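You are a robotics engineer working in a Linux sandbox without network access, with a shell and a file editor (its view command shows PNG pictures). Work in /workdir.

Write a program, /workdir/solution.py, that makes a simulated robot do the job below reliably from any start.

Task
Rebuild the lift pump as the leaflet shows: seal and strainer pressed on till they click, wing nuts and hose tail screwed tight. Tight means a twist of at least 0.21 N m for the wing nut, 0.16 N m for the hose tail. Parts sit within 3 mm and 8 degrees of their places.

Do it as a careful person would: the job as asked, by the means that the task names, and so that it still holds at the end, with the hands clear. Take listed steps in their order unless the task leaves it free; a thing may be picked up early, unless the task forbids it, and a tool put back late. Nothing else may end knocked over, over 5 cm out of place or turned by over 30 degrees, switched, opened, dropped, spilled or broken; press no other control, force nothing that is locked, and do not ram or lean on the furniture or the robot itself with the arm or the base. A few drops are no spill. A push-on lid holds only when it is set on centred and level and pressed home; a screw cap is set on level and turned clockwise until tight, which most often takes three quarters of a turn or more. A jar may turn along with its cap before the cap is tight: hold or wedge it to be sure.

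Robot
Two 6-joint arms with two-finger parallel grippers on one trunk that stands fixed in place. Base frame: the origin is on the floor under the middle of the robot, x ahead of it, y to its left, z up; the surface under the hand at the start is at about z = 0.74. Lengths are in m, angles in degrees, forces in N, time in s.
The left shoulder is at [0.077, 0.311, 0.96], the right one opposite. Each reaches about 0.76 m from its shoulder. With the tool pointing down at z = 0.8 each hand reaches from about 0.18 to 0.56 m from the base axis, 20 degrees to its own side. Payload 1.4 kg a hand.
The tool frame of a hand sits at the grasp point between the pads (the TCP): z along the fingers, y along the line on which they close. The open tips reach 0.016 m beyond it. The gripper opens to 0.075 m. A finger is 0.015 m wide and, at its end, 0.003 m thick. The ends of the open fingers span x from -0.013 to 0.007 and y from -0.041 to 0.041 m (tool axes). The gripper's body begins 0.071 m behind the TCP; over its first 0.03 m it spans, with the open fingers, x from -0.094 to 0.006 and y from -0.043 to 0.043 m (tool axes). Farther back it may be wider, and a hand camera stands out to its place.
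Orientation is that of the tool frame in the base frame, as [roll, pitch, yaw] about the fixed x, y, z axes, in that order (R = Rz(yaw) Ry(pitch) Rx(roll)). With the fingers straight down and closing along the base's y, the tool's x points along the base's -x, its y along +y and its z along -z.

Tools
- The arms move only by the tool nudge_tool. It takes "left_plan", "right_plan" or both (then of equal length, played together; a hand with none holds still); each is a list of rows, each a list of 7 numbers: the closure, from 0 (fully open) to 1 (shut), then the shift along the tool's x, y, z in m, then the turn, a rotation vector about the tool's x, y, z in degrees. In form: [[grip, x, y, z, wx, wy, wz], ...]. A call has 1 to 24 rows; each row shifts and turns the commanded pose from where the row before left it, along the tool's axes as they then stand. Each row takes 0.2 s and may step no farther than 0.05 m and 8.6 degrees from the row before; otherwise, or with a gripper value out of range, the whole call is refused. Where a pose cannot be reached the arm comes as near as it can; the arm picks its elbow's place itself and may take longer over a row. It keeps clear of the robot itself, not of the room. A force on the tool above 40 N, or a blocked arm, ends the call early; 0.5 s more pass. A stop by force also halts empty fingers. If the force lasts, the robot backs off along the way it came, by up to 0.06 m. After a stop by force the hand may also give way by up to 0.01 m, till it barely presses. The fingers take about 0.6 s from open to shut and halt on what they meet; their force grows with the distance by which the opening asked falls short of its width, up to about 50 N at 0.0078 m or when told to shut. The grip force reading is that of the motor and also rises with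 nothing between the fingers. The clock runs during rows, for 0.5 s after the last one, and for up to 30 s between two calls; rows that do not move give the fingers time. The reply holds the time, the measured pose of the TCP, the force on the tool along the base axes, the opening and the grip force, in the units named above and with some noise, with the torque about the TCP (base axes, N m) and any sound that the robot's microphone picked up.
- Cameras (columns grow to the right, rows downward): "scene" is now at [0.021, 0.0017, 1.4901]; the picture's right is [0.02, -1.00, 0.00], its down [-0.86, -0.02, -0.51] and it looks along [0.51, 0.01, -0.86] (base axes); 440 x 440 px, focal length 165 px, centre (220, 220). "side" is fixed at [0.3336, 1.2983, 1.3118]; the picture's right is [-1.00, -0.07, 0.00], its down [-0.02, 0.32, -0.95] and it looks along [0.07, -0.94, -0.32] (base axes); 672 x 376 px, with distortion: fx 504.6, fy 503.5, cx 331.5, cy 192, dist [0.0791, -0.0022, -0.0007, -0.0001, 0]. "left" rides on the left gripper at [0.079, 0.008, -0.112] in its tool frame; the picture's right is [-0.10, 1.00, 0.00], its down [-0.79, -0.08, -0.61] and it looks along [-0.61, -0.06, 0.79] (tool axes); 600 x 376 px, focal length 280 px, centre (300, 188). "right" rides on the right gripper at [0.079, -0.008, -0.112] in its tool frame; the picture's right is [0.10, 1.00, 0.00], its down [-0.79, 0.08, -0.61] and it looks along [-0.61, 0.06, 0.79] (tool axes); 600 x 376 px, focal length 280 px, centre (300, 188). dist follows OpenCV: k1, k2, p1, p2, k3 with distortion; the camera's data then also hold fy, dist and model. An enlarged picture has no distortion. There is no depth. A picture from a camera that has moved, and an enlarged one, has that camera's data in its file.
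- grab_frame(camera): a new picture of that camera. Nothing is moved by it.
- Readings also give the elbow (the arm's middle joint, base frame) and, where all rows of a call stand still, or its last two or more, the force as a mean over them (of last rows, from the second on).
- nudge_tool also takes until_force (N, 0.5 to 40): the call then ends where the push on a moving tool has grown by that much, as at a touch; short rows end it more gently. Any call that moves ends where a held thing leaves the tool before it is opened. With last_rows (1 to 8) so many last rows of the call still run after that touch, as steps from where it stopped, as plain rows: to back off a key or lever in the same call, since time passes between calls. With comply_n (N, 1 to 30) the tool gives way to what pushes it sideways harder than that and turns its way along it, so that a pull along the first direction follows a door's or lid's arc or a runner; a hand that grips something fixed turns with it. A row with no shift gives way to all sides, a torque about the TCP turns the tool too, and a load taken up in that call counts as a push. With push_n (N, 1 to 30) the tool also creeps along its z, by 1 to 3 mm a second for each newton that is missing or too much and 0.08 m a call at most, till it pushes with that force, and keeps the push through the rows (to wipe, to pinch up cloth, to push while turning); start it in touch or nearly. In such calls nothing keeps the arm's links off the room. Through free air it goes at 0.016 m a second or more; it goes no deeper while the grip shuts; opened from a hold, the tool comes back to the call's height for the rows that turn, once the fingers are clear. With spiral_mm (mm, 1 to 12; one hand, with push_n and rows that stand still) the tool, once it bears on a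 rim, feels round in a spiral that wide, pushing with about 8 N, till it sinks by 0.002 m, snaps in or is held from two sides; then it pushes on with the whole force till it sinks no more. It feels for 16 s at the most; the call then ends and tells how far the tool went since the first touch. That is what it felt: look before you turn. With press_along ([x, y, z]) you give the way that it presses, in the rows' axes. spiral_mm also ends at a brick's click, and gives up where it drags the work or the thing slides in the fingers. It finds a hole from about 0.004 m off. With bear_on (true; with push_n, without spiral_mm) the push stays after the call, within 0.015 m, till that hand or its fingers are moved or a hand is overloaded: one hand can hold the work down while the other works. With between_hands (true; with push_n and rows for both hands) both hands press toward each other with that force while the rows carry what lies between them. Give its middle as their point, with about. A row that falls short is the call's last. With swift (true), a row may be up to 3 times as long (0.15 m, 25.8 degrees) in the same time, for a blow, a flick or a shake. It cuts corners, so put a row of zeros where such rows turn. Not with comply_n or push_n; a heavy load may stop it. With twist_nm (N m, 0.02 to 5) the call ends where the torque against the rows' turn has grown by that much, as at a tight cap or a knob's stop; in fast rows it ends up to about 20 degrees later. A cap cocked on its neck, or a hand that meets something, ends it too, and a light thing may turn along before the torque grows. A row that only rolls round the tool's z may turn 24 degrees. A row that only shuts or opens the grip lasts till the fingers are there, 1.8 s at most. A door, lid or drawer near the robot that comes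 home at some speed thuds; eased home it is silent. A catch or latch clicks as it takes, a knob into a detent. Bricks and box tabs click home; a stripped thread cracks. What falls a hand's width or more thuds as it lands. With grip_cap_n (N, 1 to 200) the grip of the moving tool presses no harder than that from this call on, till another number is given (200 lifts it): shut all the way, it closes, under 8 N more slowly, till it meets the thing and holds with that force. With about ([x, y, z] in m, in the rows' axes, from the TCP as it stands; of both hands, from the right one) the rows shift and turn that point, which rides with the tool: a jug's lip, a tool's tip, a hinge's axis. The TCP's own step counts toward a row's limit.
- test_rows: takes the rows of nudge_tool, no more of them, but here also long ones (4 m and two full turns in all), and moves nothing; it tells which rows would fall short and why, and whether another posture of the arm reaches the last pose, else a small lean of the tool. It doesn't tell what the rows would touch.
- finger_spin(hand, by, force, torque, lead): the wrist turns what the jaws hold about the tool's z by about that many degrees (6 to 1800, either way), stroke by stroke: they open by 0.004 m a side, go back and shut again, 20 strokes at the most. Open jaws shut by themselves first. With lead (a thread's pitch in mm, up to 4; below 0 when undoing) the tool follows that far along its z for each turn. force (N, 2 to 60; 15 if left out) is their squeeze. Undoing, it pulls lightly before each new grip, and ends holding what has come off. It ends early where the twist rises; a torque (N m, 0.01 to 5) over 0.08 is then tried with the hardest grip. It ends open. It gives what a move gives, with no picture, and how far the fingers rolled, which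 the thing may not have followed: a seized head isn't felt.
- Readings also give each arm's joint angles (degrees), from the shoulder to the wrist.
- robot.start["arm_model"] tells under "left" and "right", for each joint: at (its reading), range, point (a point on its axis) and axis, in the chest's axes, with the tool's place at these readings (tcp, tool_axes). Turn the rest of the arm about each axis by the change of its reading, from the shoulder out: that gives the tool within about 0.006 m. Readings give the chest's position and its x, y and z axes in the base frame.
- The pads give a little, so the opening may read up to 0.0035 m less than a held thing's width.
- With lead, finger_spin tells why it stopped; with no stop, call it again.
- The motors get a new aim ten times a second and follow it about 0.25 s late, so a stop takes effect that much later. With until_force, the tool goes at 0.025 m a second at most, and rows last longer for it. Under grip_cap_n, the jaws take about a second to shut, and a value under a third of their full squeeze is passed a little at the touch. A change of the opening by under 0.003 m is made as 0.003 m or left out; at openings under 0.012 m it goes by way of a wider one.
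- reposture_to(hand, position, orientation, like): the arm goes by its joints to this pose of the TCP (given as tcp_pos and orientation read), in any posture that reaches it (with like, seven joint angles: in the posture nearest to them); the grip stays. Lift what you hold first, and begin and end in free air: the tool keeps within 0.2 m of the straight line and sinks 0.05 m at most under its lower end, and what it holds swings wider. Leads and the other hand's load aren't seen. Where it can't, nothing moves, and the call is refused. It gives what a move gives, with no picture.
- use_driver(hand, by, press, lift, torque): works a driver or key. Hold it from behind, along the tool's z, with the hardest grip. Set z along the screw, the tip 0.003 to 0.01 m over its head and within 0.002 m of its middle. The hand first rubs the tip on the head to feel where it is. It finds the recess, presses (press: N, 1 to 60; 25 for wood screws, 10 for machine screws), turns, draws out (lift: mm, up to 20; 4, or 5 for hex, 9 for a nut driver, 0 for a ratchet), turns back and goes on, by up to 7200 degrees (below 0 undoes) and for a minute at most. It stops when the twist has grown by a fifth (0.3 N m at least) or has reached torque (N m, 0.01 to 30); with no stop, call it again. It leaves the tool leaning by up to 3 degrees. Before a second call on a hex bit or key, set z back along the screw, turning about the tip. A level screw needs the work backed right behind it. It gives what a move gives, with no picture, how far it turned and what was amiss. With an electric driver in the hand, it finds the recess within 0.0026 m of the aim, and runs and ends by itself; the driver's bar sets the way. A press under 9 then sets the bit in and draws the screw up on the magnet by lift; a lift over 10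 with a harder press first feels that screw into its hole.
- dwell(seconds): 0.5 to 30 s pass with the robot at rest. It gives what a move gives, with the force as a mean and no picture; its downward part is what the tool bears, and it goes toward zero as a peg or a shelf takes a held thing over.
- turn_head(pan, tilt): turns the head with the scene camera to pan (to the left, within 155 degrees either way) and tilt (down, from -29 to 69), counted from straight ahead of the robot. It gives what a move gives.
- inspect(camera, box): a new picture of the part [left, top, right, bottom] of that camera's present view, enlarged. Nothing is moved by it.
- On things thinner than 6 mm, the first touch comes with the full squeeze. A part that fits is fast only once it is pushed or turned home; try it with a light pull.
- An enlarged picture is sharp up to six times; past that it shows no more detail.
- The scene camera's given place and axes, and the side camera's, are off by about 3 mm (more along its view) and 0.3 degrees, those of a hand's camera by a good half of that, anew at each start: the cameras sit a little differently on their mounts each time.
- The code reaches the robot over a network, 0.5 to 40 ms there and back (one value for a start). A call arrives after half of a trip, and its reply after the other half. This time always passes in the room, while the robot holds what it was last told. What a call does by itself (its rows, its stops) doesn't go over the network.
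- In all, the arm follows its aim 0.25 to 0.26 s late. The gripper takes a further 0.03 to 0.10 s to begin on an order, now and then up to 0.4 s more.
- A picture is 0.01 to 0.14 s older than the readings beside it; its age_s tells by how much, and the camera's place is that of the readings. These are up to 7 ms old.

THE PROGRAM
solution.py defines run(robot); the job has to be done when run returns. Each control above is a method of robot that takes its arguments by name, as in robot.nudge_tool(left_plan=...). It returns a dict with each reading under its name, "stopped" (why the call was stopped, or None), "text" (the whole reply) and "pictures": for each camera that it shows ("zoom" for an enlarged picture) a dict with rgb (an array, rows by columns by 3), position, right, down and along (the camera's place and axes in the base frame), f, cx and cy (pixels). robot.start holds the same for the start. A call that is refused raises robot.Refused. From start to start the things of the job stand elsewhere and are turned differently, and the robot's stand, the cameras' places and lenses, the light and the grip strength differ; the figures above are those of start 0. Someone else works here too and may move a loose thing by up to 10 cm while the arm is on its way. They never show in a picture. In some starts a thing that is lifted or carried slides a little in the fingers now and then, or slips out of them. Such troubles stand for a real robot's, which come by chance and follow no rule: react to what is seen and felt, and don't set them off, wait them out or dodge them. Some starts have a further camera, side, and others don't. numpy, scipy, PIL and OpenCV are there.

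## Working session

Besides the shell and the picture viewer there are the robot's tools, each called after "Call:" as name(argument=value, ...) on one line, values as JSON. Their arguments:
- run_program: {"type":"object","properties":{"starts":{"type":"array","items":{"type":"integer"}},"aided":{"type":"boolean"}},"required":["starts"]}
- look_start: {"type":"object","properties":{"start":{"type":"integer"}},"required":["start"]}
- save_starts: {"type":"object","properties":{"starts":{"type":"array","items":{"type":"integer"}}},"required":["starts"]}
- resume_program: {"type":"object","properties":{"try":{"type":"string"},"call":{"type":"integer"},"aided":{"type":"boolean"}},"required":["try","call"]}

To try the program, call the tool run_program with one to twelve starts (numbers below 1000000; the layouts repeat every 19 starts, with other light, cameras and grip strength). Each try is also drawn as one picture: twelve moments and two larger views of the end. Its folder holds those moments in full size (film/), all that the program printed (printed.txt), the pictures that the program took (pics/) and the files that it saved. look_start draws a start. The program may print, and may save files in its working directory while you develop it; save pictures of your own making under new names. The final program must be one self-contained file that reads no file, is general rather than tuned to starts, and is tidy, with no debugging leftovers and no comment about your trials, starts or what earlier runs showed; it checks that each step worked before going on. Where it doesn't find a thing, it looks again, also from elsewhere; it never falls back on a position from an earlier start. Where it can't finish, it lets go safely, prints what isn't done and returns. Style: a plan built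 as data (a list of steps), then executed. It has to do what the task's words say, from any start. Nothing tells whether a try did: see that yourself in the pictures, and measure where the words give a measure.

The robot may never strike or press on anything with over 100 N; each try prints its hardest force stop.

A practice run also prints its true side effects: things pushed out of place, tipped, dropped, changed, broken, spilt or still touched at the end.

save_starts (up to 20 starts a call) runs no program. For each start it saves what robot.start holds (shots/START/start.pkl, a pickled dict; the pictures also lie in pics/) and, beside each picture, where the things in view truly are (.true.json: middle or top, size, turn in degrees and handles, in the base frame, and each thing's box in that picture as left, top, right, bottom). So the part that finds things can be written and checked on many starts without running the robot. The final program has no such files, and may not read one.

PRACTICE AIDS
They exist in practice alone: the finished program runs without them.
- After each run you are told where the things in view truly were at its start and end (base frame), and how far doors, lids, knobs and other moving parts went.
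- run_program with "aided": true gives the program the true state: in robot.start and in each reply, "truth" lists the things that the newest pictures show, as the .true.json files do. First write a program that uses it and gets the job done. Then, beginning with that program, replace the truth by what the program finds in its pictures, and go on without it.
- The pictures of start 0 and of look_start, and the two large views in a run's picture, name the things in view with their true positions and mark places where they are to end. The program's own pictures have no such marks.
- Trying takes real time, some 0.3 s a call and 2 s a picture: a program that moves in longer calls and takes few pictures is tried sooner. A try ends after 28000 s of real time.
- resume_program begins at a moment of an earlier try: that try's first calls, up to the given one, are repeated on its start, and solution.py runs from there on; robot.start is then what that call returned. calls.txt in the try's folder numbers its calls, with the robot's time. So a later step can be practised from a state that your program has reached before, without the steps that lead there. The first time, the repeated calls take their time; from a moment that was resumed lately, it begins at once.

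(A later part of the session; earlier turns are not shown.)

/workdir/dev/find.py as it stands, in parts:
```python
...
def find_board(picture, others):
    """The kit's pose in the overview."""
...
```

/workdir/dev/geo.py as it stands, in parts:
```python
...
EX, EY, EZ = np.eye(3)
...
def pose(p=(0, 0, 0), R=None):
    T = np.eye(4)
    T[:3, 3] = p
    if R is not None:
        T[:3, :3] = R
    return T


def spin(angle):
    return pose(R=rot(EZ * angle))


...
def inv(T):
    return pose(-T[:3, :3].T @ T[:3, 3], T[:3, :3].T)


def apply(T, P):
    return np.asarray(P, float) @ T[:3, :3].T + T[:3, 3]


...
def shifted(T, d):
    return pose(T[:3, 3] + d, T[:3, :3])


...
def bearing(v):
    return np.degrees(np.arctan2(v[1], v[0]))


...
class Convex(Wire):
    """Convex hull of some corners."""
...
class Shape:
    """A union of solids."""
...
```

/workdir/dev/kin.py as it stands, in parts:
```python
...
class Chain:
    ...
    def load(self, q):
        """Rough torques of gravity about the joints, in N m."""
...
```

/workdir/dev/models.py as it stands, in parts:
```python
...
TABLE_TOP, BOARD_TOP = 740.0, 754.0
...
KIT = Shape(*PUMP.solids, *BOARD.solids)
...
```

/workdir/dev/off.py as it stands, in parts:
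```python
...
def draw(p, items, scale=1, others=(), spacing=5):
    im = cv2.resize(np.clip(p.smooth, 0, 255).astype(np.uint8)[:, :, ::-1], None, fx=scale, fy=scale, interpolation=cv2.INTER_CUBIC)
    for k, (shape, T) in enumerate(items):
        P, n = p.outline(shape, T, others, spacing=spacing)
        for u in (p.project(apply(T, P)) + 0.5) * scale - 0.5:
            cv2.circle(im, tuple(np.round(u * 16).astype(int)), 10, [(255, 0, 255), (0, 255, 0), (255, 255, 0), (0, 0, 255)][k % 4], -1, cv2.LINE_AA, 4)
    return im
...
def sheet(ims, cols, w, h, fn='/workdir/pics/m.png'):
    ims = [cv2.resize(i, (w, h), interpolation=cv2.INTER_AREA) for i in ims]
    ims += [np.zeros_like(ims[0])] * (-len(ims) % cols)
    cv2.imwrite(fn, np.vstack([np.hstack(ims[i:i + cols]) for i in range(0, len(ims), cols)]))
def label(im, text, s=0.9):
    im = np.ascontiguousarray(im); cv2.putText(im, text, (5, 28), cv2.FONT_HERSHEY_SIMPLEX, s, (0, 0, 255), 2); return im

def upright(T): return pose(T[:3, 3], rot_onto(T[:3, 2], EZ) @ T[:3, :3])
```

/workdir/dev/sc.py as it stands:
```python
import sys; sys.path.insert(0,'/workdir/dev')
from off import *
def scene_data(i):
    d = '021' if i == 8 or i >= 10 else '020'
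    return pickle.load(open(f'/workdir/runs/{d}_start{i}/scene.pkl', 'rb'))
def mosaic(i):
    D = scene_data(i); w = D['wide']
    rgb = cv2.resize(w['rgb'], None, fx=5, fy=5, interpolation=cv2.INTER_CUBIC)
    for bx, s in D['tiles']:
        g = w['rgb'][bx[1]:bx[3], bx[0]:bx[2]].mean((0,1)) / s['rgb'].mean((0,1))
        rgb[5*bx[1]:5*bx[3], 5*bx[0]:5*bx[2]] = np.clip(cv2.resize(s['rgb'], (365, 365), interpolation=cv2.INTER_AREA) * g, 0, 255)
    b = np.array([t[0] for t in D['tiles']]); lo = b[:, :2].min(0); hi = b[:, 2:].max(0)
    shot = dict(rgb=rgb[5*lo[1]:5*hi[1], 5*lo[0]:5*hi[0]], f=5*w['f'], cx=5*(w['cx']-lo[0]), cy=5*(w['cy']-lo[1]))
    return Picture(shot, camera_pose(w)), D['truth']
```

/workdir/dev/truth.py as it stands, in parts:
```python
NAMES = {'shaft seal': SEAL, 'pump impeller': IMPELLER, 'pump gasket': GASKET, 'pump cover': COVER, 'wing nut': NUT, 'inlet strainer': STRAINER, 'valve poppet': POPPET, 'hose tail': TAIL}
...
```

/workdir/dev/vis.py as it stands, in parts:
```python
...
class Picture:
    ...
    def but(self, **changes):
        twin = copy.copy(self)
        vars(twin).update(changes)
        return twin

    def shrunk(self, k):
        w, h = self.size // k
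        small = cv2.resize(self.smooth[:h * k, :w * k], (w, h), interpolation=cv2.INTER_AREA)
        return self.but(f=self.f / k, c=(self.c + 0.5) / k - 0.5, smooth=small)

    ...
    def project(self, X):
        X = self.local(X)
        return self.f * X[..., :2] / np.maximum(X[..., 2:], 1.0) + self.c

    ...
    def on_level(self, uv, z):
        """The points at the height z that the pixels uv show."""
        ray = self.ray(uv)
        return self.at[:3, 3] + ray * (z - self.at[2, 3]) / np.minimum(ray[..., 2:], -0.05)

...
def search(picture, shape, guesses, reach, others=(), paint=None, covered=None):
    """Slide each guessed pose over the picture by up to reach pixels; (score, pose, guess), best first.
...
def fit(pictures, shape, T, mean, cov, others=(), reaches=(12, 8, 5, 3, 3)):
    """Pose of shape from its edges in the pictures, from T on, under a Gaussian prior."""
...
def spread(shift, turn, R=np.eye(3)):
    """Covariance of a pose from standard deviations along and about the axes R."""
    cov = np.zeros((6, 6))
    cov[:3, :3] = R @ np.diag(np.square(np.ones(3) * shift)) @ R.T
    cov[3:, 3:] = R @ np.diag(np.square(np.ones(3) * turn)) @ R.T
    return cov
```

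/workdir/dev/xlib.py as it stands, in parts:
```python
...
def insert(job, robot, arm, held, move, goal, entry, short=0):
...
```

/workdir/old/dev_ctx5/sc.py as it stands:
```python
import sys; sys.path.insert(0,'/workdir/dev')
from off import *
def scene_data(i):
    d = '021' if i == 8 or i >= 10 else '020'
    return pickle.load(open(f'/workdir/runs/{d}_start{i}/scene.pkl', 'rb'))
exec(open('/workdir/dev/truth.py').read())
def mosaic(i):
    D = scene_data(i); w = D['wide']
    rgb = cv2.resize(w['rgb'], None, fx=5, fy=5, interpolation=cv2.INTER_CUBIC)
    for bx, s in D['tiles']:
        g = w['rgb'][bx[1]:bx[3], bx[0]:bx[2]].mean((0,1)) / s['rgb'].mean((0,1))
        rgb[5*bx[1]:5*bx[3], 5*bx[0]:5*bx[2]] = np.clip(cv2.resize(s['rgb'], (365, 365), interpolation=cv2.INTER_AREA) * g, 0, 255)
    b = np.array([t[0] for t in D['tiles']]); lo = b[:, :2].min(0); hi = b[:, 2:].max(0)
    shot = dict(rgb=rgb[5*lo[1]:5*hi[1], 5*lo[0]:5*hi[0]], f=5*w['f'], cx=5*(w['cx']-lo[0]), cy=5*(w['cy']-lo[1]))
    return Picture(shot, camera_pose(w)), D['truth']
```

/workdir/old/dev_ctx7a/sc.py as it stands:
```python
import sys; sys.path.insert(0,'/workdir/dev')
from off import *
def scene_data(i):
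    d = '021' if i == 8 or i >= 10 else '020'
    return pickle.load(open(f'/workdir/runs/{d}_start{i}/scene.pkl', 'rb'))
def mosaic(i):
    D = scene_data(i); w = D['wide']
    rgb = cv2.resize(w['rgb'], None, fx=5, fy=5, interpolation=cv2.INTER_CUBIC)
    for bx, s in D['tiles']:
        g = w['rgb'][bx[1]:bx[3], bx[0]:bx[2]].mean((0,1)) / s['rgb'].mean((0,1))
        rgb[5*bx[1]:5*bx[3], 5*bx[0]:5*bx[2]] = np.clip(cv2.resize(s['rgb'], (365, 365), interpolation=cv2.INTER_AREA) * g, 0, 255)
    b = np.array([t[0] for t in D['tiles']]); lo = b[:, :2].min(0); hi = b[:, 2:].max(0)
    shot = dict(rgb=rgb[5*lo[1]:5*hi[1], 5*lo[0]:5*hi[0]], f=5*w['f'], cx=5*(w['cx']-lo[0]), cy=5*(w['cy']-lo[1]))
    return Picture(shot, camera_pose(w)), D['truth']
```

View /workdir/runs/029_start54/film.png

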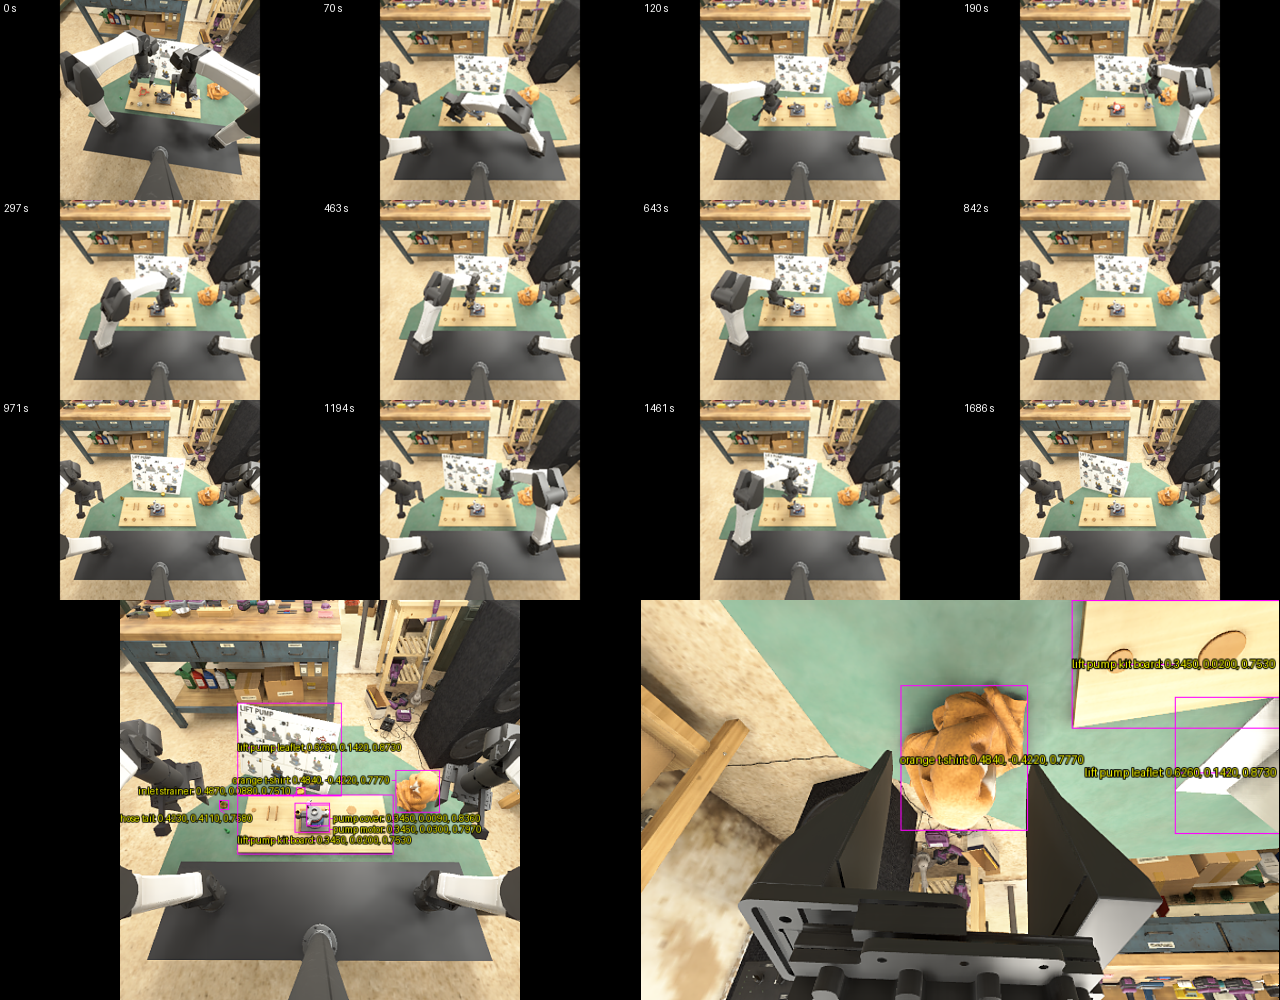

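```bash
cd /workdir && cat t42.py; cat > t47.py <<'E'
import sys; sys.path.insert(0,'/workdir/dev')
from sc import *
ims=[]
for i in range(19):
    p, truth = mosaic(i)
    L=[t for t in truth if 'leaflet' in t['name']]
    print(i, [(t['centre'],t['size'],t['yaw']) for t in L], [t['name'] for t in truth if t['name'] not in NAMES and 'pump' not in t['name']])
    ims.append(label(np.clip(p.smooth,0,255).astype(np.uint8)[:,:,::-1],str(i),1.2))
sheet(ims,4,480,240)
E
OMP_NUM_THREADS=1 python3 t47.py
```

```text
import sys; sys.path.insert(0,'/workdir/dev')
from vw import *
from sc import mosaic
ims = []; STATES = {}
def survey(bench, p):
    others = [(PUMP, bench.board), (STAND, np.eye(4))]
    out = []
    for part, n in ((COVER, 1), (GASKET, 1), (IMPELLER, 1), (STRAINER, 1), (TAIL, 1), (POPPET, 1), (SEAL, 1), (NUT, 3)):
        t0 = time.time()
        found = spot(bench, p, part, others, blobs(bench, p, part, others)[:n + 2])
        for k, s in enumerate(found):
            out.append((part, s, k < n, time.time() - t0))
        others += [(part.shape, s.T) for s in found[:n]]
    return out
for i in [int(a) for a in sys.argv[1].split(',')]:
    if i < 19:
        p, truth = mosaic(i); T = find_board(p, []); L = upright(T); L[2, 3] = BOARD_TOP; p = p.but(at=L @ inv(T) @ p.at)
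    else:
        D = pickle.load(open(all_views()[i], 'rb')); L = D['board']; p = Picture(D['scene']['shot'], D['scene']['at']); truth = D['truth']
    bench = Bench(L); p.wood = wood_colour(p, L); bench.map_table(p)
    out = survey(bench, p)
    print('==', i, L[:3, 3])
    for part, s, kept, t in out:
        m = apply(s.T, part.middle)
        c = [(norm(np.array(x['centre']) * 1000 - m), x) for x in truth if NAMES.get(x['name']) is part]
        d, x = min(c, key=lambda a: a[0]) if c else (999, dict(tilt=-1))
        if kept and (d > 14 or abs(angle_between(s.T[:3, 2], EZ) - x['tilt']) > 12 or s.merit < 0.9) or not kept and d < 25: print('  %-9s %s sh %.2f ov %.2f sc %.2f d %3.0f tilt %3.0f/%3d %.1fs' % (part.name, '*' if kept else ' ', s.share, s.overlap, s.score, d, angle_between(s.T[:3, 2], EZ), x['tilt'], t), '<<<' if d > 16 or not kept else '')
        elif not kept and s.merit > 0.8: print('      (false %s sh %.2f ov %.2f)' % (part.name, s.share, s.overlap))
    im = draw(p, [(part.shape, s.T) for part, s, kept, t in out if kept])
    edge = bench.MAP[np.abs(bench.open_ground) < 6]
    for u in p.project(edge): cv2.circle(im, tuple(u.astype(int)), 2, (0, 0, 255), -1)
    for u in p.project(bench.MAP[(bench.table > 0.5) & (np.roll(bench.table, 1, 0) < 0.5)]): cv2.circle(im, tuple(u.astype(int)), 2, (255, 0, 0), -1)
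    ims.append(im)
    print('  found', sum(k for _, _, k, _ in out), 'time %.0f' % sum({id(p): t for p, _, _, t in out}.values()))
    STATES[i] = dict(board=L, loose=[(PARTS.index(part), s.T) for part, s, kept, t in out if kept], table=bench.table, open_ground=bench.open_ground)
sheet(ims, 3, 640, 400, '/workdir/pics/m%s.png' % sys.argv[2]); pickle.dump(STATES, open('/workdir/states%s.pkl' % sys.argv[2], 'wb'))
0 [] ['orange t-shirt']
1 [] ['orange t-shirt']
2 [] ['orange t-shirt']
3 [] ['orange t-shirt']
4 [] ['orange t-shirt']
5 [] ['orange t-shirt']
6 [] ['orange t-shirt']
7 [] ['orange t-shirt']
8 [] ['orange t-shirt']
9 [] ['orange t-shirt']
10 [] ['orange t-shirt']
11 [] ['orange t-shirt']
12 [] ['orange t-shirt']
13 [] ['orange t-shirt']
14 [] ['orange t-shirt']
15 [] ['orange t-shirt']
16 [] ['orange t-shirt']
17 [] ['orange t-shirt']
18 [] ['orange t-shirt']
```

View /workdir/pics/m.png

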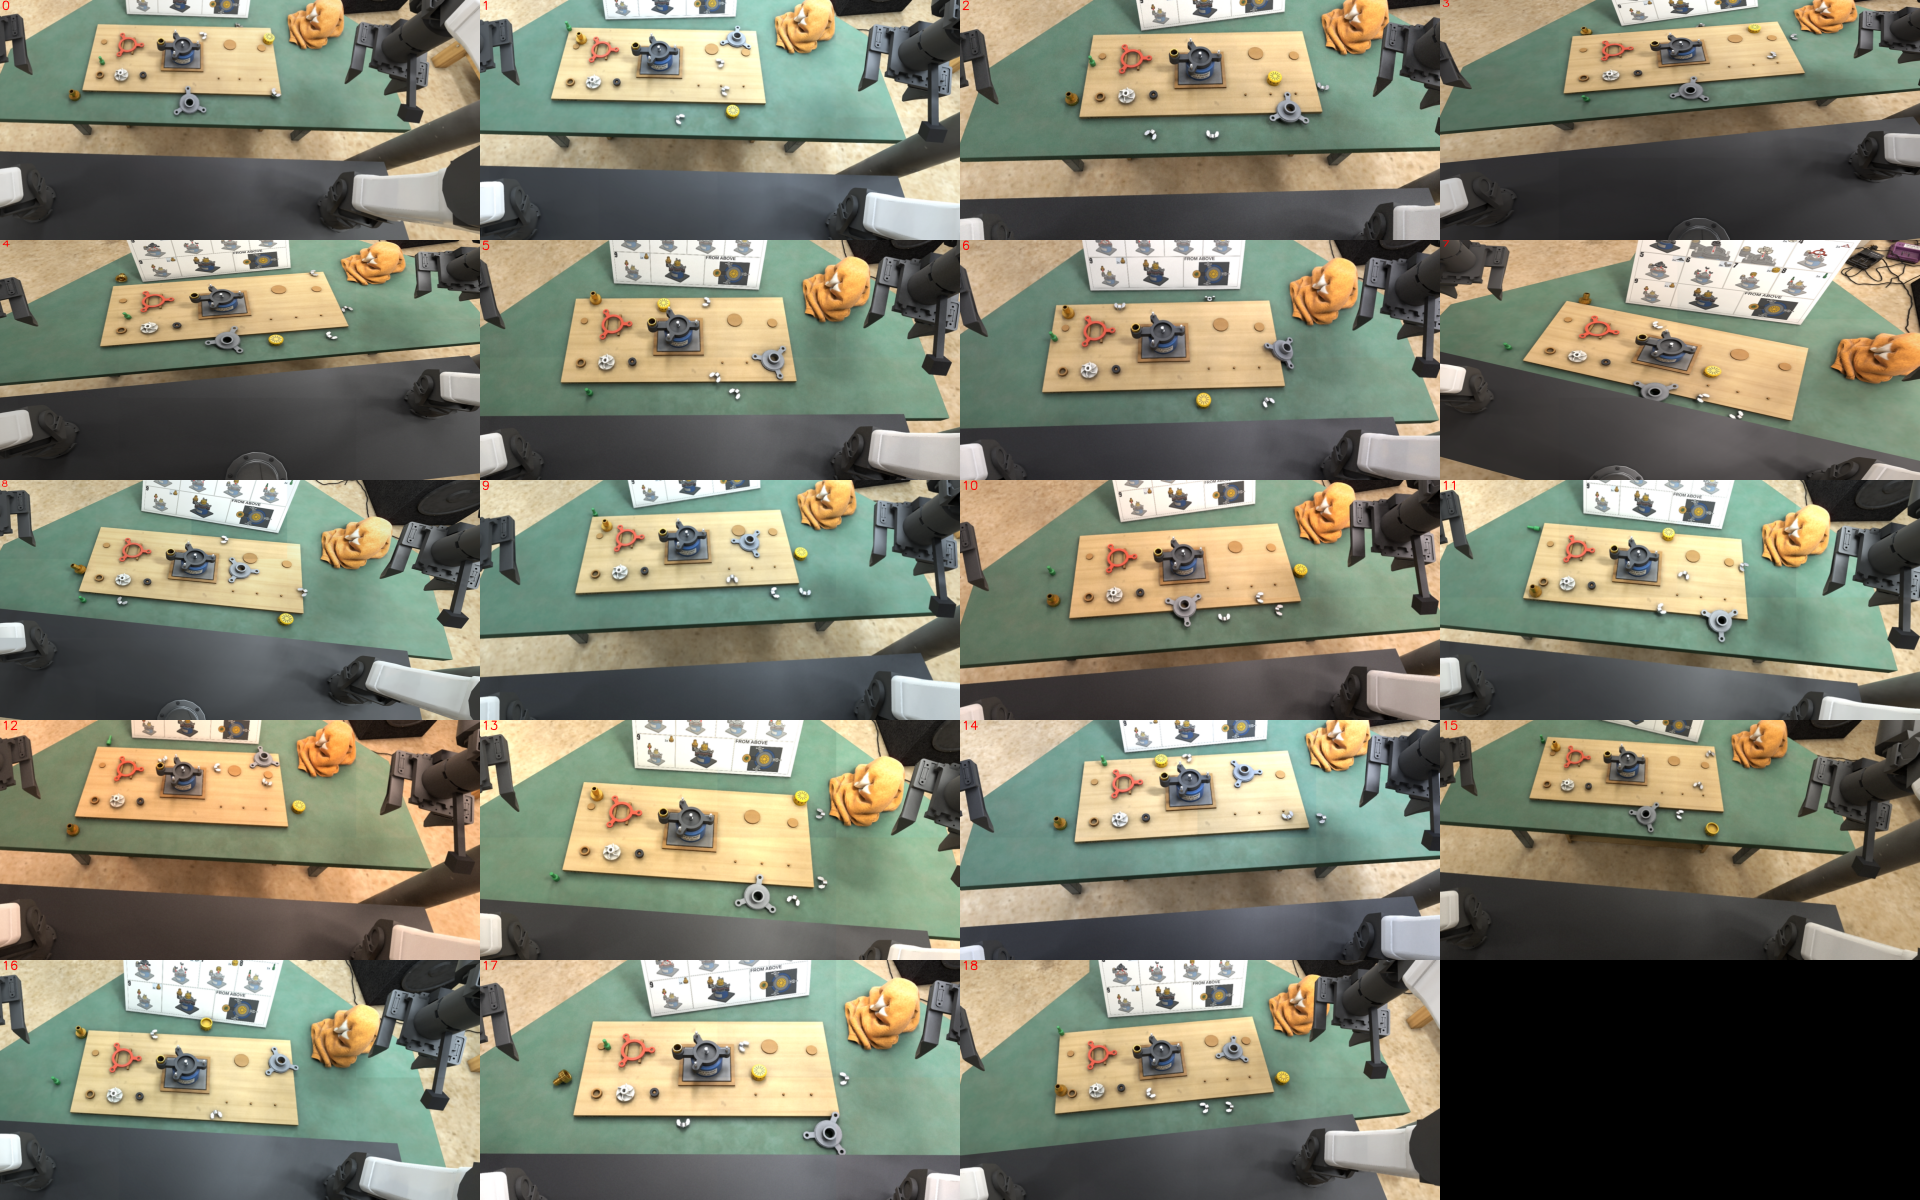

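```bash
cd /workdir && cat > t48.py <<'E'
import sys; sys.path.insert(0,'/workdir/dev')
from sc import *
LEAFLET = Shape(Convex([(x, y, z) for x, z in ((-96.5, 0), (96.5, 0), (0, 265)) for y in (-210, 210)]))
def find_leaflet(picture, board):
    others = [(KIT, board)]
    guesses = [pose((board[0, 3] + 270, y, TABLE_TOP)) @ spin(a) for y in (-90, 0, 90) for a in range(-15, 16, 3)]
    fits = []
    for _, T, guess in search(picture.shrunk(4), LEAFLET, guesses, 18, others)[:5]:
        foot = apply(guess, -96.5 * EX)
        T = shifted(guess, picture.on_level(picture.project(apply(T, -96.5 * EX)), TABLE_TOP) - foot)
        fits.append(fit([picture], LEAFLET, T, T, spread((20, 20, 0.5), (0.2, 0.2, 5)), others, (24, 16, 10, 6, 4)))
    return sorted(fits, key=lambda r: -r.share)
ims=[]
for i in range(19):
    p, truth = mosaic(i); T = find_board(p, []); L = upright(T); L[2, 3] = BOARD_TOP; p = p.but(at=L @ inv(T) @ p.at)
    t0=time.time(); F = find_leaflet(p, L); t0=time.time()-t0
    tr = None
    for f in glob.glob(f'shots/{i}/pics/*.true.json'):
        d=json.load(open(f)); d=d if isinstance(d,list) else d.get('things',d)
        for t in d:
            if 'leaflet' in t['name']: tr=(t['centre'],t['yaw']+90,t['size'])
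    print(i, L[:2,3].round(), [(f.T[:2,3].round().tolist(), round(bearing(f.T[:3,0])), round(f.share,2)) for f in F[:4]], tr, '%.1f'%t0)
    ims.append(label(draw(p,[(LEAFLET,F[0].T)],spacing=2)[:500],str(i),1.2))
sheet(ims,3,640,180)
E
OMP_NUM_THREADS=1 python3 t48.py
```

```text
0 [502.  21.] [([782.0, 9.0], -1, np.float64(0.88)), ([782.0, 9.0], -1, np.float64(0.88)), ([782.0, 9.0], -1, np.float64(0.88)), ([782.0, 9.0], -1, np.float64(0.88))] None 0.2
1 [497.  66.] [([778.0, 48.0], 3, np.float64(0.87)), ([778.0, 48.0], 3, np.float64(0.87)), ([778.0, 48.0], 3, np.float64(0.87)), ([778.0, 48.0], 3, np.float64(0.87))] None 0.2
2 [495. -27.] [([771.0, -59.0], 9, np.float64(0.92)), ([772.0, -67.0], 9, np.float64(0.91)), ([772.0, -67.0], 9, np.float64(0.91)), ([719.0, -72.0], 6, np.float64(0.32))] None 0.2
3 [494. -29.] [([792.0, -66.0], 8, np.float64(0.91)), ([792.0, -66.0], 8, np.float64(0.91)), ([792.0, -66.0], 8, np.float64(0.91)), ([794.0, -74.0], 8, np.float64(0.88))] None 0.2
4 [447.  16.] [([701.0, 26.0], 3, np.float64(0.67)), ([701.0, 26.0], 3, np.float64(0.67)), ([665.0, 13.0], -4, np.float64(0.54)), ([665.0, 13.0], -4, np.float64(0.53))] None 0.2
5 [392.  16.] [([664.0, -10.0], -4, np.float64(0.7)), ([664.0, -10.0], -4, np.float64(0.7)), ([664.0, -10.0], -4, np.float64(0.7)), ([664.0, -10.0], -4, np.float64(0.7))] ([0.662, -0.006, 0.873], -4.0, [0.42, 0.193, 0.265]) 0.2
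6 [397.  21.] [([673.0, 12.0], -1, np.float64(0.69)), ([673.0, 12.0], -1, np.float64(0.69)), ([673.0, 12.0], -1, np.float64(0.69)), ([673.0, 12.0], -1, np.float64(0.69))] ([0.666, 0.012, 0.873], -1.0, [0.42, 0.193, 0.265]) 0.2
7 [348.  18.] [([641.0, -28.0], 6, np.float64(0.55)), ([619.0, -26.0], 19, np.float64(0.3)), ([645.0, -26.0], 8, np.float64(0.26)), ([645.0, -26.0], 9, np.float64(0.23))] ([0.633, -0.025, 0.873], 6.0, [0.42, 0.193, 0.265]) 0.2
8 [402.  15.] [([696.0, -19.0], -7, np.float64(0.66)), ([696.0, -19.0], -7, np.float64(0.66)), ([628.0, 3.0], -2, np.float64(0.46)), ([701.0, -19.0], -5, np.float64(0.32))] None 0.2
9 [491.  22.] [([785.0, -1.0], 9, np.float64(0.9)), ([785.0, -1.0], 9, np.float64(0.9)), ([708.0, -24.0], 4, np.float64(0.4)), ([709.0, -24.0], 4, np.float64(0.39))] None 0.2
10 [440. -31.] [([734.0, -53.0], 6, np.float64(0.82)), ([734.0, -53.0], 6, np.float64(0.82)), ([734.0, -53.0], 6, np.float64(0.82)), ([734.0, -53.0], 6, np.float64(0.82))] None 0.2
11 [445.  20.] [([718.0, -11.0], -2, np.float64(0.74)), ([718.0, -11.0], -2, np.float64(0.74)), ([718.0, -11.0], -2, np.float64(0.74)), ([718.0, -11.0], -2, np.float64(0.74))] ([0.713, -0.011, 0.873], -2.0, [0.42, 0.193, 0.265]) 0.2
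12 [496.  72.] [([771.0, 49.0], -1, np.float64(0.88)), ([771.0, 49.0], -1, np.float64(0.88)), ([771.0, 49.0], -1, np.float64(0.88)), ([771.0, 49.0], -1, np.float64(0.88))] None 0.2
13 [398.  28.] [([687.0, -16.0], 0, np.float64(0.68)), ([687.0, -16.0], 0, np.float64(0.68)), ([687.0, -16.0], 0, np.float64(0.68)), ([687.0, -16.0], 0, np.float64(0.68))] ([0.679, -0.025, 0.873], 0.0, [0.42, 0.193, 0.265]) 0.2
14 [491. -33.] [([760.0, -58.0], 3, np.float64(0.86)), ([760.0, -58.0], 3, np.float64(0.86)), ([760.0, -58.0], 3, np.float64(0.86)), ([760.0, -58.0], 3, np.float64(0.86))] None 0.2
15 [543.  20.] [([839.0, -35.0], -13, np.float64(0.98)), ([756.0, -4.0], -5, np.float64(0.31)), ([760.0, -4.0], -4, np.float64(0.3)), ([768.0, -6.0], -2, np.float64(0.29))] None 0.2
16 [343.  20.] [([574.0, 15.0], 0, np.float64(0.62)), ([632.0, -3.0], -5, np.float64(0.61)), ([574.0, 15.0], 0, np.float64(0.61)), ([632.0, -3.0], -5, np.float64(0.61))] ([0.629, -0.004, 0.873], -5.0, [0.42, 0.193, 0.265]) 0.2
17 [395.  14.] [([675.0, -32.0], 10, np.float64(0.78)), ([675.0, -32.0], 10, np.float64(0.78)), ([675.0, -32.0], 10, np.float64(0.78)), ([675.0, -32.0], 10, np.float64(0.78))] ([0.671, -0.027, 0.873], 10.0, [0.42, 0.193, 0.265]) 0.2
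18 [394. -32.] [([665.0, -95.0], -1, np.float64(0.67)), ([665.0, -95.0], -1, np.float64(0.67)), ([665.0, -95.0], -1, np.float64(0.67)), ([668.0, -96.0], -2, np.float64(0.32))] ([0.662, -0.093, 0.873], -1.0, [0.42, 0.193, 0.265]) 0.2
```

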